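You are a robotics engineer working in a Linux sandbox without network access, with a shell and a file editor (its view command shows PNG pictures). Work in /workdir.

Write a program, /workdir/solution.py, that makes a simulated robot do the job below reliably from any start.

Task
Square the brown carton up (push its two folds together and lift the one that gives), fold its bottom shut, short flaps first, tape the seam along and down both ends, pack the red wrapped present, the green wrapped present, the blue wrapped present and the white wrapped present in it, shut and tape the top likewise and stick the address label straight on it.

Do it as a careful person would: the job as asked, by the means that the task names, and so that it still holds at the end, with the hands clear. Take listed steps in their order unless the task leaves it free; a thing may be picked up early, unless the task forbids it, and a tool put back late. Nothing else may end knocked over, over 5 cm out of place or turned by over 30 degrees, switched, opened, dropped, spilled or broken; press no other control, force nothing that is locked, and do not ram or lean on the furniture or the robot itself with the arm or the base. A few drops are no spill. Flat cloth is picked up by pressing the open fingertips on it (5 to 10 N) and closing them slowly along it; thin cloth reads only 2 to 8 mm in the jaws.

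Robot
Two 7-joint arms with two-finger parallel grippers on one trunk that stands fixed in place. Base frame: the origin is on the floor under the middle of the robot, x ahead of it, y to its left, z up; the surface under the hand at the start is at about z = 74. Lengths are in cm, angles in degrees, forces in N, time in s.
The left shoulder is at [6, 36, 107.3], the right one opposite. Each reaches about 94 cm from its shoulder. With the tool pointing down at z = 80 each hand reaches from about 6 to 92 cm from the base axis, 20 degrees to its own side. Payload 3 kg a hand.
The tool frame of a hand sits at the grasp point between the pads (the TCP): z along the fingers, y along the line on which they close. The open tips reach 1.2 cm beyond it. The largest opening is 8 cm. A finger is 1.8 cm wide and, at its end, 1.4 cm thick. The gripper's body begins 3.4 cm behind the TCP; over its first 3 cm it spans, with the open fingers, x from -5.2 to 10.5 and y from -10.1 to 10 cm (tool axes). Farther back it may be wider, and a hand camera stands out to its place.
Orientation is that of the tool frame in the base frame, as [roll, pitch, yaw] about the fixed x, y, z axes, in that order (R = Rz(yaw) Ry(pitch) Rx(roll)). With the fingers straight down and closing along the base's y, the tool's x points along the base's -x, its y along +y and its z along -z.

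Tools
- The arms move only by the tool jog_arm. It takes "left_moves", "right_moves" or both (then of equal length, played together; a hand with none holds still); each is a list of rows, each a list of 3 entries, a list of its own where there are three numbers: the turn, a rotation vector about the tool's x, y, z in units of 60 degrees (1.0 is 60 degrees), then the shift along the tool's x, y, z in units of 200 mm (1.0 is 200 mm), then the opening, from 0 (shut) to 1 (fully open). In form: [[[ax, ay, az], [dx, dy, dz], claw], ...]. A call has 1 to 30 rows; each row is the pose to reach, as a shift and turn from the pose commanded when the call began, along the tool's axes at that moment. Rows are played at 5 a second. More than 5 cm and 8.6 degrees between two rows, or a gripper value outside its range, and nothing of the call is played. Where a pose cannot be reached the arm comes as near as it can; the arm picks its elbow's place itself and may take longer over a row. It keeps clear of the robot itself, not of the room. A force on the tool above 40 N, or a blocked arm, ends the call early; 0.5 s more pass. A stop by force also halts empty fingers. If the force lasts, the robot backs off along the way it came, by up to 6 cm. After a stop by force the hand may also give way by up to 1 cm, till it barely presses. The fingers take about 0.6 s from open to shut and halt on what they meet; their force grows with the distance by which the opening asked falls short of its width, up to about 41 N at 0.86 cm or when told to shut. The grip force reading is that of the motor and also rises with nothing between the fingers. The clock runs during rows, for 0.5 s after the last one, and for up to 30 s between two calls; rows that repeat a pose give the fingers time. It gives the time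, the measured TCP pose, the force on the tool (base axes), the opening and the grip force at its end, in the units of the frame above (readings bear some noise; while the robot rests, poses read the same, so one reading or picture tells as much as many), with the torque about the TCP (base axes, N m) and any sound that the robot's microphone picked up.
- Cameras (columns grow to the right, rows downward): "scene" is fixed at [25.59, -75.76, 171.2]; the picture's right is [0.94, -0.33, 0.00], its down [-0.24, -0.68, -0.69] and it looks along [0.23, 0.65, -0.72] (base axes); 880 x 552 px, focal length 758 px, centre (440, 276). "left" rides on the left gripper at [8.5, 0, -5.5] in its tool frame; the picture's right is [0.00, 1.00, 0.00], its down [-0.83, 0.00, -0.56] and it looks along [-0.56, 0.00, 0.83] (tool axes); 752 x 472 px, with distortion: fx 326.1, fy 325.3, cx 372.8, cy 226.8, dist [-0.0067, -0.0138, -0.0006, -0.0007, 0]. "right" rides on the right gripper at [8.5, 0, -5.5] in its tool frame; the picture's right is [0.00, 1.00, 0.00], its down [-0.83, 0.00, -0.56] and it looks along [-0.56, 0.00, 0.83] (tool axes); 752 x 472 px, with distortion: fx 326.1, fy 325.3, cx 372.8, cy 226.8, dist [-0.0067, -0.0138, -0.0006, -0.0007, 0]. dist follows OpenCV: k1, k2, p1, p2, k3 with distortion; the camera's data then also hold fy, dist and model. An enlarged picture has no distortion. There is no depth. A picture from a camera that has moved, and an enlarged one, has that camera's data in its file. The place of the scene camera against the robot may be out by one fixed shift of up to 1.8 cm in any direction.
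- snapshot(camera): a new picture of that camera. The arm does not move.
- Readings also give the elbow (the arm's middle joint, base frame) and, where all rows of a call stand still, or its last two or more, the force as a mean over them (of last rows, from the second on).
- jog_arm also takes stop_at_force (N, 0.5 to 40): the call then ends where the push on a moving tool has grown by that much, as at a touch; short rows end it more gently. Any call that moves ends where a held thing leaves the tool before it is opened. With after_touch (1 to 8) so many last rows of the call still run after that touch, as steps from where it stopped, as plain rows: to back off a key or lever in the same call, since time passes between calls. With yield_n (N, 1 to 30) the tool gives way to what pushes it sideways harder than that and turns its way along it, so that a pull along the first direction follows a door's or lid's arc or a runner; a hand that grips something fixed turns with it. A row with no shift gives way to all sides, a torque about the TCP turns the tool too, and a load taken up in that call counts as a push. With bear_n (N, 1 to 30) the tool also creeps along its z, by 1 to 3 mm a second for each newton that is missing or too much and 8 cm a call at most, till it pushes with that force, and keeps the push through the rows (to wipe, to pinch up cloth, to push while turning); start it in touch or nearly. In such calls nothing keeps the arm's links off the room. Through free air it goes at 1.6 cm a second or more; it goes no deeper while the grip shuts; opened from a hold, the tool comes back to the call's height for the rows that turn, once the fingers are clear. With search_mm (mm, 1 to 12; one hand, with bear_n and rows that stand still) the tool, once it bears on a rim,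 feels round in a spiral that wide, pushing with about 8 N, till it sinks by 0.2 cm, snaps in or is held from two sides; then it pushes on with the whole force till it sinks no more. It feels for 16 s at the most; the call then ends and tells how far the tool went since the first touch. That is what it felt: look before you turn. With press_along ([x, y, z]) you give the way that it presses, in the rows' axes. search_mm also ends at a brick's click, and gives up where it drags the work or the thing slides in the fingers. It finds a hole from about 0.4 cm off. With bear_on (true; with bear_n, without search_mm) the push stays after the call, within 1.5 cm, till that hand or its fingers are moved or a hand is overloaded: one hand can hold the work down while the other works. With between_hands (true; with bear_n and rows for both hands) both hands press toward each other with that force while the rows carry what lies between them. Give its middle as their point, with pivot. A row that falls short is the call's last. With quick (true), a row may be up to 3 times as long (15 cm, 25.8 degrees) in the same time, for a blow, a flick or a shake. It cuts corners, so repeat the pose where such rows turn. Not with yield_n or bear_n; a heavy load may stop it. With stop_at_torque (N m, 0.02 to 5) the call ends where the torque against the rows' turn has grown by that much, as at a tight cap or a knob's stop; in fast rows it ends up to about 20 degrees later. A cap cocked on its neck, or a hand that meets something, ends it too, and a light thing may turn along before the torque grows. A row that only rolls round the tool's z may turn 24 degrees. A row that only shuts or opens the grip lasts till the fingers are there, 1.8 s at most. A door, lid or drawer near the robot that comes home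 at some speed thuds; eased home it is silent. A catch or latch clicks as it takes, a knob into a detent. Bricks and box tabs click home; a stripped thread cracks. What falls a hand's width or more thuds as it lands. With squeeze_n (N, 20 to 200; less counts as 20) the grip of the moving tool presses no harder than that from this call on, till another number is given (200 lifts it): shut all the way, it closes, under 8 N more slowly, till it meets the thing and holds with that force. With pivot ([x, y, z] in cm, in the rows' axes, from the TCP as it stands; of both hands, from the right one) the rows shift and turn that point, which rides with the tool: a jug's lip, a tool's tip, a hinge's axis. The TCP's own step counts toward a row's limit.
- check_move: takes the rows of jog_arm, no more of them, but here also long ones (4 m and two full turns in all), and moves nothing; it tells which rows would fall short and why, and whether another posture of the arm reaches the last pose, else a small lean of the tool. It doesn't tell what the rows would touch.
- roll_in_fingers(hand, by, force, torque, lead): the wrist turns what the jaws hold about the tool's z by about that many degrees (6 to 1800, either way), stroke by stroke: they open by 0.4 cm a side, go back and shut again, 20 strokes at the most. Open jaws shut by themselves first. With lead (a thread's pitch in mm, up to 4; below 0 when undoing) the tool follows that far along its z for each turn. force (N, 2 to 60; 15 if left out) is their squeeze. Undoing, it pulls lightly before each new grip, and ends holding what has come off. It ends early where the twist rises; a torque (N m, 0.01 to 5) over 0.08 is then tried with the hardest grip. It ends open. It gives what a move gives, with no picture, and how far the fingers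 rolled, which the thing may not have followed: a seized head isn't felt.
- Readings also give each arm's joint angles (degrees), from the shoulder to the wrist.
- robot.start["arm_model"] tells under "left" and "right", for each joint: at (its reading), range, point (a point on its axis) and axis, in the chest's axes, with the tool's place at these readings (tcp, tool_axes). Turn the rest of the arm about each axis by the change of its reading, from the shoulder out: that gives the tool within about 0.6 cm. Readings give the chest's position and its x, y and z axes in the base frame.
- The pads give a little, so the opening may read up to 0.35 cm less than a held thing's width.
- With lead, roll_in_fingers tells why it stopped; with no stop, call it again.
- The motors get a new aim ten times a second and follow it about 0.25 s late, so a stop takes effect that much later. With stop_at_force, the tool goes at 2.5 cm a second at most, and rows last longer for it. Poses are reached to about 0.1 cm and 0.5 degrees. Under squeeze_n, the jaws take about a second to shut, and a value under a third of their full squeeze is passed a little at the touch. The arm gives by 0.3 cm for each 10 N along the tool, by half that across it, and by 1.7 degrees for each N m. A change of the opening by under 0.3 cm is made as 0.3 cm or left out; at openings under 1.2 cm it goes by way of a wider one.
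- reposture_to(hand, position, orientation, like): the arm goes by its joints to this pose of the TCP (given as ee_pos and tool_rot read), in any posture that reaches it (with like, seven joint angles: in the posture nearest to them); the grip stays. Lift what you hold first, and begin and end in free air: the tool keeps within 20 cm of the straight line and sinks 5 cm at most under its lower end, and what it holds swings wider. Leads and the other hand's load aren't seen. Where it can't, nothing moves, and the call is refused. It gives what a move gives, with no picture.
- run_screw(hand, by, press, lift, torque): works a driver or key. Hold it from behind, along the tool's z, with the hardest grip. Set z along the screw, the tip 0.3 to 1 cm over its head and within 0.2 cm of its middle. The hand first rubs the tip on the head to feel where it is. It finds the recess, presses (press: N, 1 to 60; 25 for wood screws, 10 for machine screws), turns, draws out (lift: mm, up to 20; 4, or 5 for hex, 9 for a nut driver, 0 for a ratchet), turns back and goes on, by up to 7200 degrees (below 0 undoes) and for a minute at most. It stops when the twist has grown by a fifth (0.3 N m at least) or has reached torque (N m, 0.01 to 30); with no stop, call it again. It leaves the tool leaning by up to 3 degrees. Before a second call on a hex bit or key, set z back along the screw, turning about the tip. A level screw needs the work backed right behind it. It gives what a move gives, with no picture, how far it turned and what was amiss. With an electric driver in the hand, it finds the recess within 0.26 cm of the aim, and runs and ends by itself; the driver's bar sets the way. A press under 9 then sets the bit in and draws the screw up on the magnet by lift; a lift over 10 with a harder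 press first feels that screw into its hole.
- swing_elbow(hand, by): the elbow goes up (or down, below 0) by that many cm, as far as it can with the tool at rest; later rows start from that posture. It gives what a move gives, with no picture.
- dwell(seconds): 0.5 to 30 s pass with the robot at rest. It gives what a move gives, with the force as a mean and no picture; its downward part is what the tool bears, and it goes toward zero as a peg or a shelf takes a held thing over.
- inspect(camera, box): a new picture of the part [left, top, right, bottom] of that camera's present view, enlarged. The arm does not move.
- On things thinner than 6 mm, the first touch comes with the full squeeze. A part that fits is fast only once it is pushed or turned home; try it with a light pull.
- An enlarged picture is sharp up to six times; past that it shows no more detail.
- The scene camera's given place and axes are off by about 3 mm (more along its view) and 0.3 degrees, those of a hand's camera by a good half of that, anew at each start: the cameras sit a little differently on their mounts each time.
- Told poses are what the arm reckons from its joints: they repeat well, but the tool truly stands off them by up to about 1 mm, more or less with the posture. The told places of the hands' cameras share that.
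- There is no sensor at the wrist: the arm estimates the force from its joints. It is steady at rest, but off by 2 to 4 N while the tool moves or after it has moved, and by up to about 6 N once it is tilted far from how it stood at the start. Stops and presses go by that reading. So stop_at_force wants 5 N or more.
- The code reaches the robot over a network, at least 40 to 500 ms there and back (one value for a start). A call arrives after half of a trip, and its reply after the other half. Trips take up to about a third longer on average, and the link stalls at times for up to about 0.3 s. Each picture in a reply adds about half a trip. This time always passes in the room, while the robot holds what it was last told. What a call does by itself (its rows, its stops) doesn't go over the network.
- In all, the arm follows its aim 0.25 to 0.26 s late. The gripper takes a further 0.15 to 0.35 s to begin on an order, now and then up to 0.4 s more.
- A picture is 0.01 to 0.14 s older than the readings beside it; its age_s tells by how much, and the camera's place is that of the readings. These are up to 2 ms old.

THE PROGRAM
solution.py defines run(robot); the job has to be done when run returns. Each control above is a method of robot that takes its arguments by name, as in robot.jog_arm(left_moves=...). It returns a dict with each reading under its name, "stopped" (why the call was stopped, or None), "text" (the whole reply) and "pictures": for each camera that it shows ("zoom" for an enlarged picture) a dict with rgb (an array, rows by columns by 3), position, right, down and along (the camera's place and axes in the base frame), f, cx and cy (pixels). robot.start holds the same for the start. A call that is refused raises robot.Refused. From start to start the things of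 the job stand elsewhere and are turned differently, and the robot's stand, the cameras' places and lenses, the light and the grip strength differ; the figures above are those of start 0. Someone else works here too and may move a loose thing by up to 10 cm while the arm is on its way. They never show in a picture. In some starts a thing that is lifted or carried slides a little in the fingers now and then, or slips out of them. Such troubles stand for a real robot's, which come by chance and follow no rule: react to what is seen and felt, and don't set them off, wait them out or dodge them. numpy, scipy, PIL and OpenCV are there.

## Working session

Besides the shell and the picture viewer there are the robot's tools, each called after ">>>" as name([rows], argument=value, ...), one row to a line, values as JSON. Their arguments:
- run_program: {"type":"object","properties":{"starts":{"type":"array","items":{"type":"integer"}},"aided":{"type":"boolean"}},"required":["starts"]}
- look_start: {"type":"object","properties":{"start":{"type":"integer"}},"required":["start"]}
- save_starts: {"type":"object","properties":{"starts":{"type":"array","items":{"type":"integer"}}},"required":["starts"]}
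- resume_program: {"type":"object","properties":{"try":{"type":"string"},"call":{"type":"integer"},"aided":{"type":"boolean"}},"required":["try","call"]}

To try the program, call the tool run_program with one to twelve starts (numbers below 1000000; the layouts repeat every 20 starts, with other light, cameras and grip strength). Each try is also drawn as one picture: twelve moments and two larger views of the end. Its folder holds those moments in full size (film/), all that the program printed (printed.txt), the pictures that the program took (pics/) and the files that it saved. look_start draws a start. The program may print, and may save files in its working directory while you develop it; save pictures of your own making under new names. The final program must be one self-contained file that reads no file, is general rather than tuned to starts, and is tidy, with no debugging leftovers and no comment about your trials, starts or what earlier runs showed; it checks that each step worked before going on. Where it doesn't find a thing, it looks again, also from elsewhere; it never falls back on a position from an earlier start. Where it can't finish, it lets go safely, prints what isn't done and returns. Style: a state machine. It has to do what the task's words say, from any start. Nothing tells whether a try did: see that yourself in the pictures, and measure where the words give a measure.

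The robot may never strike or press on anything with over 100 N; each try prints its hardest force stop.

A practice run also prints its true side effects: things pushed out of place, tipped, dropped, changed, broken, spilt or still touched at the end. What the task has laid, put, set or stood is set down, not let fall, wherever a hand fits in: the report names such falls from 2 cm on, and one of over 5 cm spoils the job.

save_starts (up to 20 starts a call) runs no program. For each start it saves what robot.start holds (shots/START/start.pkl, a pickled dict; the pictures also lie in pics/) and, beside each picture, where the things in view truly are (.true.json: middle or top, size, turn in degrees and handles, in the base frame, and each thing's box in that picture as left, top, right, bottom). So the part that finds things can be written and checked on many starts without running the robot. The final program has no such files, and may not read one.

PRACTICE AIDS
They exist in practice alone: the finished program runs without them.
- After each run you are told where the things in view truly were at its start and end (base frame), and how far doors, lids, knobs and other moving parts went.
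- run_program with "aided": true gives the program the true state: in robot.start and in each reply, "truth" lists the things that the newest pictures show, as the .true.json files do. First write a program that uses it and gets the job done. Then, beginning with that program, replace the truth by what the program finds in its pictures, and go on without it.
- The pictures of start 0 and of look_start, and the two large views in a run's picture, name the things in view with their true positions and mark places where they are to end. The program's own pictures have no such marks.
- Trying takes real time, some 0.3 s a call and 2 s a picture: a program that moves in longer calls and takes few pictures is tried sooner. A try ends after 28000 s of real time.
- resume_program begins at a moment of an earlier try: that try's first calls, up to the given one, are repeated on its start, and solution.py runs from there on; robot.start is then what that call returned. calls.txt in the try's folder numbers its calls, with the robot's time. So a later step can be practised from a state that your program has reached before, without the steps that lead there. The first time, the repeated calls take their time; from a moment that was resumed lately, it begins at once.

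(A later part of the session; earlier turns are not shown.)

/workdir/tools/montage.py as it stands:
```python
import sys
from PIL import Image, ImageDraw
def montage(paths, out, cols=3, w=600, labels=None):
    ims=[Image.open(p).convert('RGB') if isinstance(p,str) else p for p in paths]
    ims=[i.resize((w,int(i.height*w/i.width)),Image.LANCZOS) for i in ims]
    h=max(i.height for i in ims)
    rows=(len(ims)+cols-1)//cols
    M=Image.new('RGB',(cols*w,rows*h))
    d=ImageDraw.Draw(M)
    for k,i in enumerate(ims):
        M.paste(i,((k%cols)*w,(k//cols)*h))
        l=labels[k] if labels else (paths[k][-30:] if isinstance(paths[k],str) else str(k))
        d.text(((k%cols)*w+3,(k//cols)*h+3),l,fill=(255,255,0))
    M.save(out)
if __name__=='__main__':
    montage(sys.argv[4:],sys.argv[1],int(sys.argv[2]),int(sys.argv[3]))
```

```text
truly, at the start (base frame, cm): wrapped present middle [56.3, 33.1, 76.5], turned -129.0 degrees; brown carton inside top [61.7, 1.0, 81.8], turned -173.0 degrees; wrapped present middle [49.6, 25.7, 76.7], turned -136.0 degrees; wrapped present middle [50.0, 38.7, 76.2], turned -134.0 degrees; wrapped present middle [43.3, 31.3, 76.4], turned -127.0 degrees; address label middle [70.4, 24.5, 81.5], turned -90.0 degrees; brown carton back wall middle [47.4, -5.3, 75.1], turned to 178.0 degrees (shut 90.0, open 0.0); brown carton right wall middle [43.9, -5.8, 74.4], turned to 2.0 degrees (shut 90.0, open 0.0); brown carton back top flap middle [48.6, -14.1, 75.1], turned to 0.0 degrees (shut 90.0, open 0.0); brown carton right top flap middle [45.0, -14.2, 74.4], turned to -0.0 degrees (shut 90.0, open 0.0); brown carton back bottom flap middle [46.3, 3.5, 75.1], turned to 0.0 degrees (shut 90.0, open 0.0); present board middle [49.8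, 32.2, 74.4], turned -132.0 degrees; brown carton right bottom flap middle [42.8, 2.7, 74.4], turned to -0.0 degrees (shut 90.0, open 0.0); brown carton front top flap middle [63.4, -12.2, 74.2], turned to 0.0 degrees (shut 90.0, open 0.0); brown carton left wall middle [65.8, -2.9, 74.8], turned to 2.0 degrees (shut 90.0, open 0.0); brown carton front bottom flap middle [61.1, 5.4, 74.2], turned to 0.0 degrees (shut 90.0, open 0.0)
truly, at the end (base frame, cm): brown carton middle [55.4, 11.1, 79.2], turned 3.0 degrees; address label middle [55.4, 7.2, 84.5], turned -87.0 degrees; brown carton front top flap middle [55.6, 7.3, 84.3], turned to 90.3 degrees (shut 90.0, open 0.0); brown carton back top flap middle [56.7, -0.4, 84.3], turned to 90.1 degrees (shut 90.0, open 0.0); brown carton left top flap middle [48.8, 3.2, 83.9], turned to 90.0 degrees (shut 90.0, open 0.0); brown carton right top flap middle [63.6, 3.7, 83.9], turned to 90.0 degrees (shut 90.0, open 0.0); brown carton back wall middle [56.9, -4.2, 79.2], turned to 92.6 degrees (shut 90.0, open 0.0); brown carton left wall middle [45.0, 2.8, 79.2], turned to 87.4 degrees (shut 90.0, open 0.0); brown carton right wall middle [67.4, 4.1, 79.2], turned to 87.4 degrees (shut 90.0, open 0.0); red tape gun middle [58.8, -37.9, 76.9], turned 10.0 degrees; label feeder middle [73.0, 24.5, 77.7], turned -90.0 degrees; carton leaflet middle [89.5, -3.5, 87.3], turned -90.0 degrees; present board middle [49.8, 32.2, 74.4], turned -132.0 degrees
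truly, parts that move: brown carton back wall turns from 90 (shut) to 0 (open) degrees: 178 at the start, 45.4 to 178 on the way, 92.6 at the end; brown carton right wall turns from 90 (shut) to 0 (open) degrees: 2 at the start, 2 to 134.6 on the way, 87.4 at the end; brown carton back top flap turns from 90 (shut) to 0 (open) degrees: 0 at the start, -126.7 to 90.3 on the way, 90.1 at the end; brown carton right top flap turns from 90 (shut) to 0 (open) degrees: -0 at the start, -0 to 118.7 on the way, 90 at the end; brown carton back bottom flap turns from 90 (shut) to 0 (open) degrees: 0 at the start, -17.6 to 90.3 on the way, 90 at the end; brown carton right bottom flap turns from 90 (shut) to 0 (open) degrees: -0 at the start, -0 to 117.4 on the way, 89.7 at the end; brown carton front top flap turns from 90 (shut) to 0 (open) degrees: 0 at the start, -125.9 to 90.3 on the way, 90.3 at the end; brown carton left wall turns from 90 (shut) to 0 (open) degrees: 2 at the start, 2 to 134.6 on the way, 87.4 at the end
All done.

start 361: the program ran to its end; ended at 928 s after 496 calls; force stops 0; side effects: none; picture: runs/095_start361/film.png
truly, at the start (base frame, cm): brown carton middle [53.0, -2.3, 74.2], turned -99.0 degrees; wrapped present middle [45.2, 17.6, 76.5], turned 143.0 degrees; brown carton inside top [48.6, -1.6, 81.8], turned -99.0 degrees; wrapped present middle [37.6, 24.0, 76.7], turned 136.0 degrees; wrapped present middle [50.6, 24.0, 76.2], turned 138.0 degrees; wrapped present middle [43.0, 30.4, 76.4], turned 145.0 degrees; address label middle [64.3, 25.5, 81.5], turned -106.0 degrees; brown carton back top flap middle [59.4, -18.5, 75.1], turned to 0.0 degrees (shut 90.0, open 0.0); brown carton right top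 flap middle [58.4, -22.0, 74.4], turned to -0.0 degrees (shut 90.0, open 0.0); present board middle [44.1, 24.0, 74.4], turned 140.0 degrees; carton leaflet middle [82.0, -5.8, 87.3], turned -89.0 degrees; brown carton back wall middle [50.6, -17.1, 75.1], turned to 178.0 degrees (shut 90.0, open 0.0); brown carton right wall middle [50.0, -20.6, 74.4], turned to 2.0 degrees (shut 90.0, open 0.0); brown carton front top flap middle [61.8, -3.8, 74.2], turned to 0.0 degrees (shut 90.0, open 0.0); brown carton left top flap middle [62.0, -0.2, 74.8], turned to 0.0 degrees (shut 90.0, open 0.0); brown carton back bottom flap middle [41.9, -15.7, 75.1], turned to 0.0 degrees (shut 90.0, open 0.0)
truly, at the end (base frame, cm): brown carton middle [37.0, -4.9, 79.2], turned 32.0 degrees; address label middle [39.2, -8.1, 84.5], turned -58.0 degrees; brown carton front top flap middle [39.0, -8.2, 84.3], turned to 90.3 degrees (shut 90.0, open 0.0); brown carton right top flap middle [47.7, -7.5, 83.9], turned to 90.0 degrees (shut 90.0, open 0.0); brown carton back top flap middle [43.7, -14.4, 84.3], turned to 90.2 degrees (shut 90.0, open 0.0); brown carton left top flap middle [35.0, -15.0, 83.9], turned to 90.0 degrees (shut 90.0, open 0.0); brown carton right wall middle [50.8, -5.4, 79.2], turned to 87.4 degrees (shut 90.0, open 0.0); brown carton back wall middle [45.7, -17.6, 79.2], turned to 92.6 degrees (shut 90.0, open 0.0); brown carton left wall middle [31.8, -17.2, 79.2], turned to 87.4 degrees (shut 90.0, open 0.0); present board middle [44.1, 24.0, 74.4], turned 140.0 degrees
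truly, parts that move: brown carton back top flap turns from 90 (shut) to 0 (open) degrees: 0 at the start, -126.1 to 90.3 on the way, 90.2 at the end; brown carton right top flap turns from 90 (shut) to 0 (open) degrees: -0 at the start, -0 to 117.9 on the way, 90 at the end; brown carton back wall turns from 90 (shut) to 0 (open) degrees: 178 at the start, 45.9 to 178 on the way, 92.6 at the end; brown carton right wall turns from 90 (shut) to 0 (open) degrees: 2 at the start, 2 to 134.1 on the way, 87.4 at the end; brown carton front top flap turns from 90 (shut) to 0 (open) degrees: 0 at the start, -126.9 to 90.3 on the way, 90.3 at the end; brown carton left top flap turns from 90 (shut) to 0 (open) degrees: 0 at the start, 0 to 118.9 on the way, 90 at the end; brown carton back bottom flap turns from 90 (shut) to 0 (open) degrees: 0 at the start, -11.4 to 90.3 on the way, 90 at the end; brown carton left wall turns from 90 (shut) to 0 (open) degrees: 2 at the start, 2 to 134.1 on the way, 87.4 at the end
pack: stopped in row 15 (left hand): the held thing left the tool
pack: the white present lay too close to the carton
pack: the white present stood on its end
All done.

start 362: the program ran to its end; ended at 755 s after 384 calls; force stops 0; side effects: none; picture: runs/095_start362/film.png
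truly, at the start (base frame, cm): brown carton middle [52.7, -1.7, 74.2], turned -85.0 degrees; wrapped present middle [42.3, 19.2, 76.5], turned 93.0 degrees; brown carton inside top [48.3, -2.1, 81.8], turned -85.0 degrees; wrapped present middle [42.3, 29.2, 76.7], turned 86.0 degrees; wrapped present middle [50.7, 19.1, 76.2], turned 88.0 degrees; wrapped present middle [50.7, 29.1, 76.4], turned 95.0 degrees; address label middle [73.4, 28.8, 81.5], turned -113.0 degrees; brown carton back wall middle [54.1, -16.6, 75.1], turned to 178.0 degrees (shut 90.0, open 0.0); brown carton back top flap middle [62.9, -15.9, 75.1], turned to 0.0 degrees (shut 90.0, open 0.0); brown carton right wall middle [54.4, -20.2, 74.4], turned to 2.0 degrees (shut 90.0, open 0.0); brown carton back bottom flap middle [45.2, -17.4, 75.1], turned to 0.0 degrees (shut 90.0, open 0.0); brown carton right bottom flap middle [45.9, -20.9, 74.4], turned to -0.0 degrees (shut 90.0, open 0.0); red tape gun middle [60.8, -35.4, 76.9], turned 10.0 degrees; brown carton front top flap middle [61.6, -0.9, 74.2], turned to 0.0 degrees (shut 90.0, open 0.0); brown carton left wall middle [52.4, 1.8, 74.8], turned to 2.0 degrees (shut 90.0, open 0.0); brown carton front bottom flap middle [43.9, -2.5, 74.2], turned to 0.0 degrees (shut 90.0, open 0.0)
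truly, at the end (base frame, cm): brown carton middle [56.9, 5.6, 79.2], turned 1.0 degrees; address label middle [57.1, 1.8, 84.5], turned -90.0 degrees; brown carton front top flap middle [56.9, 1.8, 84.3], turned to 90.3 degrees (shut 90.0, open 0.0); brown carton back top flap middle [57.7, -5.9, 84.3], turned to 90.2 degrees (shut 90.0, open 0.0); brown carton left top flap middle [50.0, -2.0, 83.9], turned to 90.0 degrees (shut 90.0, open 0.0); brown carton right top flap middle [64.7, -2.1, 83.9], turned to 90.0 degrees (shut 90.0, open 0.0); brown carton back wall middle [57.8, -9.7, 79.2], turned to 92.6 degrees (shut 90.0, open 0.0); brown carton left wall middle [46.2, -2.2, 79.2], turned to 87.4 degrees (shut 90.0, open 0.0); brown carton right wall middle [68.5, -1.9, 79.2], turned to 87.4 degrees (shut 90.0, open 0.0); red tape gun middle [61.0, -35.7, 76.9], turned 10.0 degrees; carton leaflet middle [91.5, -8.2, 87.3], turned -97.0 degrees; present board middle [46.5, 24.1, 74.4], turned 90.0 degrees
truly, parts that move: brown carton back wall turns from 90 (shut) to 0 (open) degrees: 178 at the start, 45.3 to 178 on the way, 92.6 at the end; brown carton back top flap turns from 90 (shut) to 0 (open) degrees: 0 at the start, -125.9 to 90.3 on the way, 90.2 at the end; brown carton right wall turns from 90 (shut) to 0 (open) degrees: 2 at the start, 2 to 134.7 on the way, 87.4 at the end; brown carton back bottom flap turns from 90 (shut) to 0 (open) degrees: 0 at the start, -16.3 to 90.3 on the way, 90 at the end; brown carton right bottom flap turns from 90 (shut) to 0 (open) degrees: -0 at the start, -0 to 117.1 on the way, 89.7 at the end; brown carton front top flap turns from 90 (shut) to 0 (open) degrees: 0 at the start, -125.8 to 90.3 on the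 way, 90.3 at the end; brown carton left wall turns from 90 (shut) to 0 (open) degrees: 2 at the start, 2 to 134.7 on the way, 87.4 at the end; brown carton front bottom flap turns from 90 (shut) to 0 (open) degrees: 0 at the start, -4.5 to 90.3 on the way, 90 at the end
All done.

start 363: the program ran to its end; ended at 752 s after 385 calls; force stops 0; side effects: none; picture: runs/095_start363/film.png
truly, at the start (base frame, cm): brown carton middle [68.6, 6.0, 74.2], turned -87.0 degrees; wrapped present middle [55.0, 27.5, 76.5], turned 93.0 degrees; brown carton inside top [64.2, 5.8, 81.8], turned -87.0 degrees; wrapped present middle [55.1, 37.5, 76.7], turned 86.0 degrees; wrapped present middle [63.4, 27.4, 76.2], turned 88.0 degrees; wrapped present middle [63.5, 37.4, 76.4], turned 95.0 degrees; address label middle [83.7, 26.4, 81.5], turned -79.0 degrees; present board middle [59.3, 32.4, 74.4], turned 90.0 degrees; brown carton back wall middle [69.3, -9.0, 75.1], turned to 178.0 degrees (shut 90.0, open 0.0); brown carton back bottom flap middle [60.4, -9.4, 75.1], turned to 0.0 degrees (shut 90.0, open 0.0); brown carton right wall middle [69.5, -12.5, 74.4], turned to 2.0 degrees (shut 90.0, open 0.0); brown carton right bottom flap middle [61.0, -12.9, 74.4], turned to -0.0 degrees (shut 90.0, open 0.0); brown carton back top flap middle [78.2, -8.5, 75.1], turned to 0.0 degrees (shut 90.0, open 0.0); brown carton front bottom flap middle [59.7, 5.6, 74.2], turned to 0.0 degrees (shut 90.0, open 0.0); brown carton left wall middle [68.5, 9.5, 74.8], turned to 2.0 degrees (shut 90.0, open 0.0); brown carton left bottom flap middle [60.0, 9.1, 74.8], turned to 0.0 degrees (shut 90.0, open 0.0)
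truly, at the end (base frame, cm): brown carton middle [59.0, 8.0, 79.2], turned 0.0 degrees; address label middle [58.7, 4.1, 84.5], turned -90.0 degrees; brown carton front top flap middle [59.0, 4.2, 84.3], turned to 90.3 degrees (shut 90.0, open 0.0); brown carton back top flap middle [59.5, -3.5, 84.3], turned to 90.2 degrees (shut 90.0, open 0.0); brown carton left top flap middle [51.9, 0.4, 83.9], turned to 90.0 degrees (shut 90.0, open 0.0); brown carton right top flap middle [66.6, 0.3, 83.9], turned to 90.0 degrees (shut 90.0, open 0.0); brown carton back wall middle [59.6, -7.3, 79.2], turned to 91.9 degrees (shut 90.0, open 0.0); brown carton left wall middle [48.1, 0.2, 79.2], turned to 88.1 degrees (shut 90.0, open 0.0); brown carton right wall middle [70.4, 0.4, 79.2], turned to 88.1 degrees (shut 90.0, open 0.0); red tape gun middle [69.8, -32.0, 76.9], turned -6.0 degrees
truly, parts that move: brown carton back wall turns from 90 (shut) to 0 (open) degrees: 178 at the start, 45 to 178 on the way, 91.9 at the end; brown carton back bottom flap turns from 90 (shut) to 0 (open) degrees: 0 at the start, -20 to 90.3 on the way, 90 at the end; brown carton right wall turns from 90 (shut) to 0 (open) degrees: 2 at the start, 2 to 135 on the way, 88.1 at the end; brown carton right bottom flap turns from 90 (shut) to 0 (open) degrees: -0 at the start, -0 to 102 on the way, 89.7 at the end; brown carton back top flap turns from 90 (shut) to 0 (open) degrees: 0 at the start, -125.1 to 90.3 on the way, 90.2 at the end; brown carton front bottom flap turns from 90 (shut) to 0 (open) degrees: 0 at the start, -2.7 to 90.3 on the way, 90 at the end; brown carton left wall turns from 90 (shut) to 0 (open) degrees: 2 at the start, 2 to 135 on the way, 88.1 at the end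; brown carton left bottom flap turns from 90 (shut) to 0 (open) degrees: 0 at the start, 0 to 120.7 on the way, 89.7 at the end
All done.

start 364: the program ran to its end; ended at 835 s after 422 calls; force stops 0; side effects: none; picture: runs/095_start364/film.png
truly, at the start (base frame, cm): brown carton middle [57.1, -10.6, 74.2], turned -75.0 degrees; wrapped present middle [45.0, 24.7, 76.5], turned -9.0 degrees; brown carton inside top [52.8, -11.8, 81.8], turned -75.0 degrees; wrapped present middle [54.8, 22.6, 76.7], turned -16.0 degrees; wrapped present middle [43.3, 16.5, 76.2], turned -14.0 degrees; wrapped present middle [53.1, 14.4, 76.4], turned -7.0 degrees; address label middle [73.9, 22.5, 81.5], turned -91.0 degrees; label feeder middle [76.5, 22.5, 77.7], turned -91.0 degrees; present board middle [49.0, 19.5, 74.4], turned -12.0 degrees; brown carton back bottom flap middle [52.4, -27.4, 75.1], turned to 0.0 degrees (shut 90.0, open 0.0); brown carton front bottom flap middle [48.5, -12.9, 74.2], turned to 0.0 degrees (shut 90.0, open 0.0); brown carton right bottom flap middle [53.6, -30.7, 74.4], turned to -0.0 degrees (shut 90.0, open 0.0); brown carton back wall middle [61.0, -25.1, 75.1], turned to 178.0 degrees (shut 90.0, open 0.0); brown carton left bottom flap middle [48.0, -9.4, 74.8], turned to 0.0 degrees (shut 90.0, open 0.0); brown carton right wall middle [61.9, -28.5, 74.4], turned to 2.0 degrees (shut 90.0, open 0.0); brown carton left wall middle [56.2, -7.2, 74.8], turned to 2.0 degrees (shut 90.0, open 0.0)
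truly, at the end (base frame, cm): brown carton middle [46.0, -9.3, 79.2], turned 23.0 degrees; address label middle [47.7, -12.9, 84.5], turned -66.0 degrees; brown carton front top flap middle [47.5, -12.8, 84.3], turned to 90.3 degrees (shut 90.0, open 0.0); brown carton right top flap middle [56.2, -13.4, 83.9], turned to 90.0 degrees (shut 90.0, open 0.0); brown carton back top flap middle [51.2, -19.6, 84.3], turned to 90.1 degrees (shut 90.0, open 0.0); brown carton left top flap middle [42.6, -19.0, 83.9], turned to 90.0 degrees (shut 90.0, open 0.0); brown carton right wall middle [59.6, -11.7, 79.2], turned to 87.4 degrees (shut 90.0, open 0.0); brown carton left wall middle [39.1, -20.7, 79.2], turned to 87.4 degrees (shut 90.0, open 0.0); brown carton back wall middle [52.7, -23.1, 79.2], turned to 92.6 degrees (shut 90.0, open 0.0); present board middle [49.1, 19.5, 74.4], turned -12.0 degrees; red tape gun middle [60.6, -47.6, 76.9], turned 16.0 degrees
truly, parts that move: brown carton back bottom flap turns from 90 (shut) to 0 (open) degrees: 0 at the start, -16.1 to 90.3 on the way, 90 at the end; brown carton front bottom flap turns from 90 (shut) to 0 (open) degrees: 0 at the start, -5.9 to 90.3 on the way, 90 at the end; brown carton right bottom flap turns from 90 (shut) to 0 (open) degrees: -0 at the start, -0 to 118.4 on the way, 89.7 at the end; brown carton back wall turns from 90 (shut) to 0 (open) degrees: 178 at the start, 45.9 to 178 on the way, 92.6 at the end; brown carton left bottom flap turns from 90 (shut) to 0 (open) degrees: 0 at the start, 0 to 118.6 on the way, 89.7 at the end; brown carton right wall turns from 90 (shut) to 0 (open) degrees: 2 at the start, 2 to 134.1 on the way, 87.4 at the end; brown carton left wall turns from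 90 (shut) to 0 (open) degrees: 2 at the start, 2 to 134.1 on the way, 87.4 at the end; brown carton back top flap turns from 90 (shut) to 0 (open) degrees: 0 at the start, -124.2 to 90.3 on the way, 90.1 at the end
pack: the white present lay too close to the carton
All done.

start 365: the program ran to its end; ended at 947 s after 429 calls; force stops 0; side effects: none; picture: runs/095_start365/film.png
truly, at the start (base frame, cm): brown carton middle [52.6, -7.0, 74.2], turned -71.0 degrees; wrapped present middle [53.8, 29.3, 76.5], turned -63.0 degrees; brown carton inside top [48.4, -8.4, 81.8], turned -71.0 degrees; wrapped present middle [57.9, 20.2, 76.7], turned -70.0 degrees; wrapped present middle [46.1, 25.9, 76.2], turned -68.0 degrees; wrapped present middle [50.2, 16.8, 76.4], turned -61.0 degrees; address label middle [71.0, 25.5, 81.5], turned -76.0 degrees; brown carton back wall middle [57.5, -21.1, 75.1], turned to 178.0 degrees (shut 90.0, open 0.0); brown carton left wall middle [51.5, -3.7, 74.8], turned to 2.0 degrees (shut 90.0, open 0.0); brown carton front top flap middle [61.0, -4.1, 74.2], turned to 0.0 degrees (shut 90.0, open 0.0); brown carton back top flap middle [65.9, -18.2, 75.1], turned to 0.0 degrees (shut 90.0, open 0.0); brown carton left top flap middle [59.5, -0.9, 74.8], turned to 0.0 degrees (shut 90.0, open 0.0); present board middle [52.0, 23.0, 74.4], turned -66.0 degrees; brown carton right wall middle [58.7, -24.5, 74.4], turned to 2.0 degrees (shut 90.0, open 0.0); brown carton front bottom flap middle [44.2, -9.9, 74.2], turned to 0.0 degrees (shut 90.0, open 0.0); brown carton left bottom flap middle [43.4, -6.4, 74.8], turned to 0.0 degrees (shut 90.0, open 0.0)
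truly, at the end (base frame, cm): brown carton middle [46.3, 0.3, 79.2], turned 22.0 degrees; address label middle [47.8, -3.6, 84.5], turned -67.0 degrees; brown carton front top flap middle [47.8, -3.2, 84.3], turned to 90.3 degrees (shut 90.0, open 0.0); brown carton back top flap middle [51.4, -10.1, 84.3], turned to 90.2 degrees (shut 90.0, open 0.0); brown carton left top flap middle [42.7, -9.4, 83.9], turned to 90.0 degrees (shut 90.0, open 0.0); brown carton right top flap middle [56.5, -4.0, 83.9], turned to 90.0 degrees (shut 90.0, open 0.0); brown carton back wall middle [52.8, -13.6, 79.2], turned to 92.6 degrees (shut 90.0, open 0.0); brown carton left wall middle [39.3, -11.0, 79.2], turned to 87.4 degrees (shut 90.0, open 0.0); brown carton right wall middle [59.9, -2.4, 79.2], turned to 87.4 degrees (shut 90.0, open 0.0); red tape gun middle [60.8, -42.7, 76.9], turned 13.0 degrees
truly, parts that move: brown carton back wall turns from 90 (shut) to 0 (open) degrees: 178 at the start, 45.1 to 178 on the way, 92.6 at the end; brown carton left wall turns from 90 (shut) to 0 (open) degrees: 2 at the start, 2 to 134.9 on the way, 87.4 at the end; brown carton front top flap turns from 90 (shut) to 0 (open) degrees: 0 at the start, -125.1 to 90.3 on the way, 90.3 at the end; brown carton back top flap turns from 90 (shut) to 0 (open) degrees: 0 at the start, -123.8 to 90.3 on the way, 90.2 at the end; brown carton left top flap turns from 90 (shut) to 0 (open) degrees: 0 at the start, -0.8 to 117.2 on the way, 90 at the end; brown carton right wall turns from 90 (shut) to 0 (open) degrees: 2 at the start, 2 to 134.9 on the way, 87.4 at the end; brown carton front bottom flap turns from 90 (shut) to 0 (open) degrees: 0 at the start, -4.6 to 90.3 on the way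, 90 at the end; brown carton left bottom flap turns from 90 (shut) to 0 (open) degrees: 0 at the start, 0 to 118 on the way, 89.7 at the end
All done.
```

```bash
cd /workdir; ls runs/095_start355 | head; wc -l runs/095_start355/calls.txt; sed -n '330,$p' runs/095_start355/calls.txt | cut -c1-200
```

```text
calls.txt
film
film.png
pics
printed.txt
solution.py
493 runs/095_start355/calls.txt
330 647.2 s jog_arm
331 647.3 s snapshot
332 647.5 s snapshot
333 650.2 s jog_arm
334 651.2 s jog_arm
335 651.2 s snapshot
336 653.1 s jog_arm
337 654.7 s jog_arm
338 655.5 s jog_arm
339 655.6 s snapshot
340 657.4 s jog_arm
341 659.2 s jog_arm
342 660.0 s jog_arm
343 660.1 s snapshot
344 665.7 s jog_arm
345 667.3 s jog_arm
346 669.1 s jog_arm
347 670.3 s jog_arm
348 670.4 s snapshot
349 670.7 s snapshot
350 673.7 s jog_arm
351 675.5 s jog_arm
352 676.8 s reposture_to
353 677.8 s jog_arm
354 681.2 s jog_arm
355 681.3 s snapshot
356 686.2 s jog_arm
357 686.3 s snapshot
358 688.3 s jog_arm
359 691.5 s jog_arm
360 692.5 s jog_arm
361 694.1 s jog_arm
362 697.0 s jog_arm
363 700.5 s jog_arm
364 701.7 s jog_arm
365 703.7 s jog_arm
366 706.7 s jog_arm
367 708.5 s jog_arm
368 711.4 s jog_arm
369 712.6 s jog_arm
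370 712.6 s snapshot
371 712.8 s snapshot
372 715.9 s jog_arm
373 716.9 s jog_arm
374 717.0 s snapshot
375 717.1 s snapshot
376 720.1 s jog_arm
377 720.9 s jog_arm
378 721.0 s snapshot
379 722.5 s jog_arm
380 723.8 s jog_arm
381 725.0 s jog_arm
382 725.1 s snapshot
383 726.6 s jog_arm
384 728.0 s jog_arm
385 729.2 s jog_arm
386 729.3 s snapshot
387 734.0 s jog_arm
388 735.4 s jog_arm
389 736.8 s jog_arm
390 738.6 s jog_arm
391 739.6 s jog_arm
392 739.7 s snapshot
393 739.9 s snapshot
394 742.8 s jog_arm
395 744.6 s jog_arm
396 745.6 s reposture_to
397 746.6 s reposture_to
398 747.7 s reposture_to
399 748.7 s jog_arm
400 752.1 s jog_arm
401 752.2 s snapshot
402 759.8 s jog_arm
403 759.9 s snapshot
404 761.9 s jog_arm
405 764.3 s jog_arm
406 765.1 s jog_arm
407 768.1 s jog_arm
408 771.2 s jog_arm
409 774.7 s jog_arm
410 775.9 s jog_arm
411 777.9 s jog_arm
412 780.7 s jog_arm
413 782.3 s jog_arm
414 787.6 s reposture_to
415 787.7 s snapshot
416 787.8 s snapshot
417 791.1 s jog_arm
418 792.2 s jog_arm
419 794.0 s reposture_to
420 794.1 s snapshot
421 794.2 s snapshot
422 796.5 s jog_arm
423 797.8 s jog_arm
424 797.8 s snapshot
425 799.9 s jog_arm
426 801.3 s jog_arm
427 801.4 s snapshot
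428 803.5 s jog_arm
429 804.9 s jog_arm
430 805.0 s snapshot
431 809.9 s jog_arm
432 812.1 s jog_arm
433 813.7 s jog_arm
434 813.8 s snapshot
435 813.9 s snapshot
436 817.0 s jog_arm
437 818.7 s jog_arm
438 820.0 s reposture_to
439 821.0 s jog_arm
440 825.2 s jog_arm
441 825.3 s snapshot
442 833.2 s jog_arm
443 833.3 s snapshot
444 835.4 s jog_arm
445 837.8 s jog_arm
446 838.6 s jog_arm
447 841.6 s jog_arm
448 843.8 s jog_arm
449 846.8 s jog_arm
450 848.0 s jog_arm
451 850.0 s jog_arm
452 852.6 s jog_arm
453 854.4 s jog_arm
454 859.3 s reposture_to
455 859.4 s snapshot
456 859.5 s snapshot
457 862.7 s jog_arm
458 864.4 s jog_arm
459 864.5 s snapshot
460 864.7 s snapshot
461 868.0 s jog_arm
462 869.0 s jog_arm
463 869.1 s snapshot
464 871.0 s jog_arm
465 872.5 s jog_arm
466 872.6 s snapshot
467 874.5 s jog_arm
468 876.1 s jog_arm
469 876.2 s snapshot
470 881.7 s jog_arm
471 883.5 s jog_arm
472 885.6 s jog_arm
473 885.7 s snapshot
474 885.9 s snapshot
475 888.8 s jog_arm
476 891.2 s jog_arm
477 892.4 s reposture_to
478 893.7 s reposture_to
479 894.9 s reposture_to
480 895.9 s jog_arm
481 899.3 s jog_arm
482 899.4 s snapshot
483 906.9 s jog_arm
484 907.0 s snapshot
485 909.0 s jog_arm
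486 911.6 s jog_arm
487 914.1 s jog_arm
488 914.9 s jog_arm
489 917.9 s jog_arm
490 920.1 s jog_arm
491 923.1 s jog_arm
492 924.3 s jog_arm
493 926.3 s jog_arm
```

View /workdir/runs/095_start355/film.png

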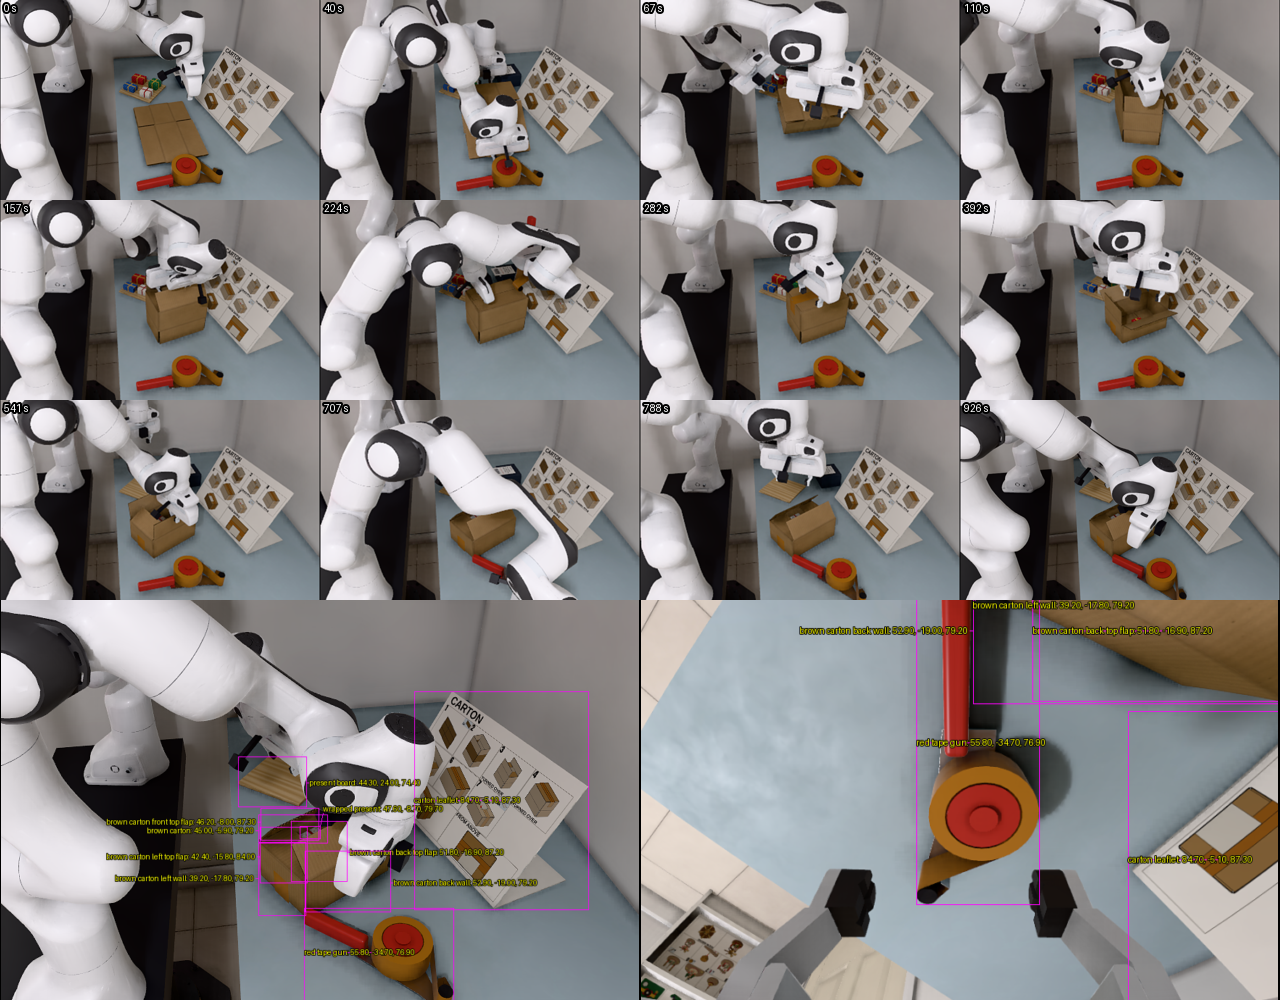

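```bash
cd /workdir && ls runs/095_start355/film; ls runs/095_start355/pics | grep png | tail -62 | tr '\n' ' '; cat runs/095_start355/printed.txt; sed -n '270,330p' runs/095_start355/calls.txt | tr '\n' ';'; echo; cat dev/kin.py | head -80
```

```text
00_0s.png
01_40s.png
02_67s.png
03_110s.png
04_157s.png
05_224s.png
06_282s.png
07_392s.png
08_541s.png
09_707s.png
10_788s.png
11_926s.png
266_right.png 270_left.png 273_left.png 280_right.png 286_left.png 287_right.png 295_left.png 296_right.png 304_left.png 305_right.png 316_left.png 317_right.png 327_left.png 328_right.png 348_left.png 349_right.png 355_right.png 357_right.png 374_left.png 375_right.png 378_left.png 379_right.png 382_right.png 386_right.png 390_right.png 396_left.png 397_right.png 403_right.png 405_right.png 419_left.png 420_right.png 423_left.png 424_right.png 427_right.png 431_right.png 435_right.png 441_left.png 442_right.png 451_right.png 453_right.png 466_left.png 467_right.png 471_left.png 472_right.png 475_right.png 478_right.png 481_right.png 485_left.png 486_right.png 492_right.png 495_right.png 507_left.png 508_right.png 511_left.png 512_right.png 515_right.png 518_right.png 521_right.png 526_left.png 527_right.png 535_right.png 537_right.png tape: stopped in row 9 (right hand): the held thing left the tool
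take_gun: stopped in row 10 (right hand): the held thing left the tool
take_gun: right hand out of reach, approached as far as the arm can
letting go: left hand out of reach, approached as far as the arm can
take_gun: right hand out of reach, approached as far as the arm can
letting go: left hand out of reach, approached as far as the arm can
take_gun: right hand out of reach, approached as far as the arm can
letting go: stopped in row 1 (left hand): the arm was blocked (hand on the other arm)
Not done: tape the top, put the tape gun back, stick the label on
270 523.4 s jog_arm;271 526.0 s jog_arm;272 527.5 s jog_arm;273 527.6 s snapshot;274 527.8 s snapshot;275 531.5 s jog_arm;276 532.3 s jog_arm;277 534.5 s jog_arm;278 536.7 s jog_arm;279 540.9 s jog_arm;280 542.1 s jog_arm;281 544.3 s jog_arm;282 545.1 s jog_arm;283 545.2 s snapshot;284 545.4 s snapshot;285 548.3 s jog_arm;286 549.8 s jog_arm;287 550.8 s jog_arm;288 553.4 s jog_arm;289 554.7 s jog_arm;290 556.1 s jog_arm;291 559.1 s jog_arm;292 561.1 s jog_arm;293 564.7 s jog_arm;294 566.7 s jog_arm;295 568.1 s jog_arm;296 570.3 s jog_arm;297 574.9 s jog_arm;298 576.7 s jog_arm;299 587.3 s dwell;300 590.8 s jog_arm;301 593.6 s jog_arm;302 596.7 s reposture_to;303 596.8 s snapshot;304 597.0 s snapshot;305 600.1 s jog_arm;306 601.9 s jog_arm;307 602.9 s jog_arm;308 606.2 s jog_arm;309 606.3 s snapshot;310 610.9 s jog_arm;311 611.0 s snapshot;312 613.0 s jog_arm;313 616.5 s jog_arm;314 617.5 s jog_arm;315 618.9 s jog_arm;316 621.7 s jog_arm;317 624.4 s jog_arm;318 626.1 s jog_arm;319 629.1 s jog_arm;320 630.3 s jog_arm;321 632.3 s jog_arm;322 635.3 s jog_arm;323 636.3 s jog_arm;324 639.6 s jog_arm;325 641.0 s jog_arm;326 642.8 s reposture_to;327 642.9 s snapshot;328 643.0 s snapshot;329 646.2 s jog_arm;330 647.2 s jog_arm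;
from lib import *
import pickle
M=pickle.load(open('/workdir/shots/0/start.pkl','rb'))['arm_model']
CH=vec(0,0,107.28)
def rod(a,t):
    K=np.array([[0,-a[2],a[1]],[a[2],0,-a[0]],[-a[1],a[0],0]]); return np.eye(3)+np.sin(t)*K+(1-np.cos(t))*K@K
def fk(h,q):
    m=M[h]; R=np.eye(3); p=np.zeros(3); A=[];P=[]
    for i in range(7):
        a=unit(m['axis'][i]); c=np.array(m['point'][i]); A.append(R@a); P.append(R@c+p+CH)
        Q=rod(a,np.radians(q[i]-m['at'][i])); p=p+R@(c-Q@c); R=R@Q
    return Pose(R@np.array(m['tcp'])+p+CH,R@np.array(m['tool_axes']).T),np.array(A),np.array(P)
def ik(h,T,q,it=60,pull=0.0):
    q=np.array(q,float); lo,hi=np.array(M[h]['range']).T; mid=(lo+hi)/2; half=(hi-lo)/2
    for k in range(it):
        F,A,P=fk(h,q); e=np.r_[(T.p-F.p)/20,np.radians(rotvec(T.R@F.R.T))]
        if np.abs(e).max()<2e-4 and k>2: break
        J=np.vstack([np.cross(A,F.p-P).T/20,A.T])
        u=(q-mid)/half; w=1/(1+ 30*np.abs(u)**8); Jw=J*w
        Ji=Jw.T@np.linalg.inv(Jw@J.T+1e-4*np.eye(6))
        g=-0.05*np.sign(u)*np.abs(u)**7*(k<it-15)
        d=Ji@e+(np.eye(7)-Ji@J)@g; d*=min(1,0.25/max(np.abs(d).max(),1e-9))
        q=np.clip(q+np.degrees(d),lo,hi)
    F,_,P=fk(h,q); return q,F.gap(T),np.min(np.minimum(q-lo,hi-q)),P
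def follow(h,poses,q=None,verbose=True):
    q=np.array(M[h]['at']) if q is None else q; cur=fk(h,q)[0]; worst=(0,0,999)
    for T in poses:
        d,a=cur.gap(T); n=int(max(1,d/5,a/10)); w=[0,0,999]
        for k in range(1,n+1):
            q,g,m,P=ik(h,cur.toward(T,k/n),q); w=[max(w[0],g[0]),max(w[1],g[1]),min(w[2],m)]
        cur=T; worst=(max(worst[0],w[0]),max(worst[1],w[1]),min(worst[2],w[2]))
        if verbose: print(h[0],T,np.round(q).astype(int).tolist(),'err %.1f %.1f margin %.0f'%tuple(w),'elbow',P[3].round().tolist(),'wrist',P[5].round().tolist())
    return q,worst
```

```bash
cd /workdir && cat src/p7*.py
```

```text
# ---------------------------------------------------------------- the robot

class Trouble(Exception):
    """A step did not work."""


class Slip(Trouble):
    """What a hand carried has left it."""


class Arms:
    """Moves the hands through poses in the base frame and keeps their readings."""

    def __init__(self, robot):
        self.robot, self.sounds, self.table_colour, self.wall = robot, [], {}, np.inf
        self.read(robot.start)
        self.aim, self.trail, self.stopped = dict(self.pose), [], set()

    def read(self, reply):
        self.sounds += str(reply.get('heard') or '').replace(',', ' ').split()
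        if 'left_ee_pos' in reply:
            self.pose = {hand: Pose(reply[f'{hand}_ee_pos'],
                                    Rotation.from_euler('xyz', reply[f'{hand}_tool_rot'], degrees=True).as_matrix(),
                                    reply[f'{hand}_opening']) for hand in HANDS}
            self.force = {hand: np.array(reply[f'{hand}_force']) for hand in HANDS}
            self.squeeze = {hand: reply[f'{hand}_grasp_force'] for hand in HANDS}
            self.joints = {hand: np.array(reply[f'{hand}_joint angles']) for hand in HANDS}
            self.elbow = np.array(reply['left_elbow'])

    def call(self, tool_name, **arguments):
        try:
            reply = getattr(self.robot, tool_name)(**arguments)
        except self.robot.Refused as refusal:
            raise Trouble(f'{tool_name} was refused: {refusal}')
        self.read(reply)
        return reply

    def rows(self, paths, step, turn):
        """The hands' paths in step with each other, cut into rows of at most step cm and turn degrees."""
        rows = [dict(self.aim)]
        for index in range(max(map(len, paths.values()))):
            start = rows[-1]
            goal = {**start, **{hand: path[min(index, len(path) - 1)] for hand, path in paths.items()}}
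            count = int(np.ceil(max(max(np.divide(start[hand].gap(goal[hand]), (step, turn))) for hand in paths)
                                - 1e-6)) or 1
            rows += [{hand: start[hand].toward(goal[hand], share) for hand in HANDS}
                     for share in np.arange(1, count + 1) / count]
        return rows[1:]

    def move(self, left=None, right=None, step=3.5, turn=8, **options):
        """Go through these poses; True if stop_at_force ended the move at a touch."""
        paths = {hand: path if isinstance(path, list) else [path]
                 for hand, path in zip(HANDS, (left, right)) if path is not None}
        rows = self.rows(paths, step, turn)
        for part in np.array_split(rows, -(-len(rows) // 30)):
            moves = {f'{hand}_moves': [self.jog_row(hand, row[hand]) for row in part] for hand in paths}
            reply = self.call('jog_arm', **moves, **options)
            problem = reply['stopped'] or next((key for key in reply if 'out of reach' in key), None)
            passed = [self.aim, *part]
            if not problem:
                self.trail += passed[:-1]
                self.aim = dict(part[-1])
                continue
            nearest = np.argmin([sum(row[hand].gap(self.pose[hand])[0] for hand in paths) for row in passed])
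            self.trail += passed[:nearest]
            self.stopped.update(HANDS)
            self.aim = {hand: self.pose[hand].jaws(passed[nearest][hand].opening) for hand in HANDS}
            if 'as much as was asked' in problem:
                return True
            raise (Slip if 'left the tool' in problem else Trouble)(problem.split(';')[0])
        return False

    def jog_row(self, hand, pose):
        change = self.aim[hand].inv() @ pose
        return [(rotvec(change.R) / 60).tolist(), (change.p / 20).tolist(), float(np.clip(pose.opening / 8, 0, 1))]

    def move_both(self, frame, pose_of, stations, **options):
        """Mirrored moves: pose_of(sign, *station) in the frame, for each station in turn."""
        return self.move(**{hand: [frame @ pose_of(sign, *np.atleast_1d(station)) for station in stations]
                            for hand, sign in SIGN.items()}, **options)

    def travel(self, above, **goals):
        """Up to this height, across, and down to the goals in free air, where an aim lost in a stop is set right.

        The nearer the left elbow is to the wall, the shorter the stretches after which it may be lifted off it."""
        rows = self.rows({hand: [self.aim[hand].at_least(above), goal.at_least(above), goal]
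                          for hand, goal in goals.items()}, 3.5, 8)
        while rows:
            room = self.wall - self.elbow[1] if LEFT in goals else np.inf
            if room < 15:
                self.call('swing_elbow', hand=LEFT, by=8)
            count = int(np.clip((room - 12) / 1.6, 2, 30))
            self.move(**{hand: [row[hand] for row in rows[:count]] for hand in goals})
            del rows[:count]
        for hand in self.stopped & set(goals):
            self.aim[hand] = self.pose[hand].jaws(goals[hand].opening)
        self.stopped -= set(goals)

    @contextmanager
    def carrying(self):
        """Should a move fail in here, what the hands still hold is taken back the way it came."""
        self.trail = []
        try:
            yield
        except Trouble as trouble:
            if self.trail and not isinstance(trouble, Slip):
                self.move(**{hand: [row[hand] for row in self.trail[::-1]] for hand in HANDS}, stop_at_force=25)
            raise

    def withdraw(self, hand, height):
        """Open the fingers if they hold something, feel back along them and rise to this height."""
        aim, width = self.aim[hand], self.pose[hand].opening
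        if aim.p[2] < height - 1:
            if aim.opening < width - 0.1:
                self.grip(hand, width + 1.5)
            back = within_reach(hand, self.aim[hand].moved(-6 * aim.R[:, 2]), FULL_REACH)
            self.move(**{hand: back}, stop_at_force=15)
            self.move(**{hand: within_reach(hand, self.aim[hand].at_least(height), FULL_REACH)}, step=1.5)

    def grip(self, hand, opening, **options):
        """The opening that the fingers come to."""
        self.move(**{hand: self.aim[hand].jaws(opening)}, **options)
        return self.pose[hand].opening

    def reposture(self, hand, like):
        aim = self.aim[hand]
        self.call('reposture_to', hand=hand, position=aim.p.tolist(), like=[float(angle) for angle in like],
                  orientation=Rotation.from_matrix(aim.R).as_euler('xyz', degrees=True).tolist())

    def unwind(self):
        """With the fingers down in free air: bring arms that have wound themselves up back to elbow up."""
        for hand, sign in SIGN.items():
            third = 10 + 10 * sign
            if abs(self.joints[hand][2] - third) > 25 or abs(self.joints[hand][4]) > 60:
                self.reposture(hand, (0, 10, third, 115, 0, 55, sign * facing(self.aim[hand]) + 20))

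    def turn_right_shoulder(self):
        """In free air: turn the shoulder's housing away from where the tape gun's handle will pass."""
        for _ in range(3):
            excess = self.joints[RIGHT][2] + 26
            if excess > 10:
                self.reposture(RIGHT, self.joints[RIGHT] + excess * vec(1, 0, -1, 0, 0, 0, 0))

    def look(self, hand, hidden=()):
        other = LEFT if hand == RIGHT else RIGHT
        picture = self.call('snapshot', camera=hand)['pictures'][hand]
        view = View(picture, hand_at(self.pose[hand])[:3] + hand_at(self.pose[other]) + list(hidden))
        if hand not in self.table_colour:
            self.table_colour[hand] = view.table_colour()
        view.balance(self.table_colour[hand])
        return view
```

```bash
cd /workdir && grep -n "def gun_raised" -B3 -A42 dev/main.py; grep -n "def within_reach" -A14 dev/main.py; grep -n "^GUN_" dev/main.py; python3 tools/montage.py view/m.png 3 620 runs/095_start355/pics/{405_right,453_right,495_right,419_left,420_right,537_right}.png
```

```text
877-GUN_BESIDE_WALL = -(HALF_WIDTH + SKIN + 4)
878-
879-
880:def gun_raised(place, share):
881-    """The gun's frame, raised from this place about its nose and rolled so that it does not sag in the jaws."""
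882-    R, nose = rot(Y, 20 * share) @ rot(X, 55 * share), GUN_ROLLER - 2.9 * Z
883-    raised = place @ tool(nose + np.hypot(*R[:2, 2]) * Z, R, offset=nose)
884-    return within_reach(RIGHT, raised @ GUN_GRIP, FULL_REACH) @ GUN_GRIP.inv()
885-
886-
887-def gun_way(first, last):
888-    """The gun's frames from one to the other, with its roller on a straight line."""
889-    roller = Pose(GUN_ROLLER)
890-    return [(first @ roller).toward(last @ roller, share) @ roller.inv() for share in np.linspace(0, 1, 7)]
891-
892-
893-def gun_on_lid(x, rise, tilt, y=0):
894-    """The gun's frame with its roller's axis at x on the seam, the handle tilted toward -x."""
895-    return tool([x, y, LID + rise], rot(Y, -tilt) @ np.column_stack([-Z, X, -Y]), offset=GUN_ROLLER)
896-
897-
898-def on_gun_roll(gun, yaw, lean, swing):
899-    """Shut fingertips on top of the roll of a gun that lies flat, leans or stands on its rim.
900-
901-    The hand leans toward its shoulder, or in a direction swung so far from that."""
902-    top = min(2.6 / max(abs(gun.R[2, 2]), 0.1), 5.4 / max(np.hypot(*gun.R[:2, 2]), 0.1))
903-    hub = gun @ (GUN_HUB.mean(0) * (1, 1, 0))
904-    return tool(hub + top * Z, rot(heading(bearing(hub - SHOULDER[RIGHT]) + swing - 90), lean) @ down(yaw), 0)
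905-
906-
907-def on_standing_gun(gun, tip=0, slide=0, back=0):
908-    """Across the roll of a gun that stands on its edge; tipped by a positive angle, its hub turns upward."""
909-    side = np.sign(gun.R[2, 1])
910-    pinch = min((gun @ tool([3.6, 0.87 + 4 * side, 0], rot(X, -90 * side) @ down(twist), 8, back * Z)
911-                 for twist in (0, 180)), key=lambda pose: abs(wrap(facing(pose) - 40)))
912-    foot = level(*gun.p[:2], gun.yaw) @ Pose(2.7 * side * np.sign(tip) * Y)
913-    return foot @ Pose(-side * slide * Y, rot(X, -side * tip)) @ foot.inv() @ pinch
914-
915-
916-def on_gun_tail(lean, twist, back=0):
917-    """In the gun's frame: at the end of its handle, where the gun can swing between the pads."""
918-    return tool([-13.2, -1.77, 0], leaning(0, lean) @ rot(Z, twist), 6, (0.4 + back) * Z)
919-
920-
921-def lay_by_tail(slope, lean, twist):
922-    """In the frame in which the gun is to lie: its nose is on the table and its handle this far from upright."""
753:def within_reach(hand, pose, reach=EASY_REACH):
754-    """The pose, shifted on the level if it is too far from the shoulder or too near to it."""
755-    offset = pose @ WRIST - SHOULDER[hand]
756-    distance = np.hypot(*offset[:2])
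757-    wanted = np.clip(distance, *np.sqrt(np.maximum(np.square(reach) - offset[2] ** 2, 0)))
758-    return pose.moved(vec(*offset[:2], 0) * (wanted / distance - 1))
759-
760-
761-def aloft(pose):
762-    """The left hand at carrying height above this pose, but not so near its shoulder that the elbow swings back."""
763-    return within_reach(LEFT, pose.at_height(TABLE + 25), (43, np.inf))
764-
765-
766-def left_wrist_bend(pose):
767-    """Seen from above, how far the fingers point to the right of the left arm's line; near 0 the wrist locks."""
312:GUN_Z = TABLE + 2.9
313:GUN_HUB = drum(3.6, 0.87, 3.63, (2.45,))
314:GUN_HANDLE = box((-15.3, -2.4), (-2.87, -0.69), (-1.55, 1.55))
315:GUN_ROLL = drum(3.6, 0.87, 5.4, (-2.9, 2.6))
316:GUN_NOSE = box((7.5, 15.4), (-6.4, -1.5), (-2.9, 2.6))
317:GUN_TIP = box((12.5, 15.4), (-6.4, -2.5), (-2.9, 2.6))
318:GUN_PLATE = np.array([(x, y, -2.75) for x, y in ((-3.6, -2.9), (-3.6, 2.45), (6.5, 2.35), (15, -4.9), (14.3, -6))])
319:GUN_ROLLER, GUN_TAIL = vec(14.15, -5.15, 0), vec(-15.3, -1.77, 0)
876:GUN_GRIP = Pose([-4.1, -1.77, 0], leaning(0, 8), 0)
877:GUN_BESIDE_WALL = -(HALF_WIDTH + SKIN + 4)
```

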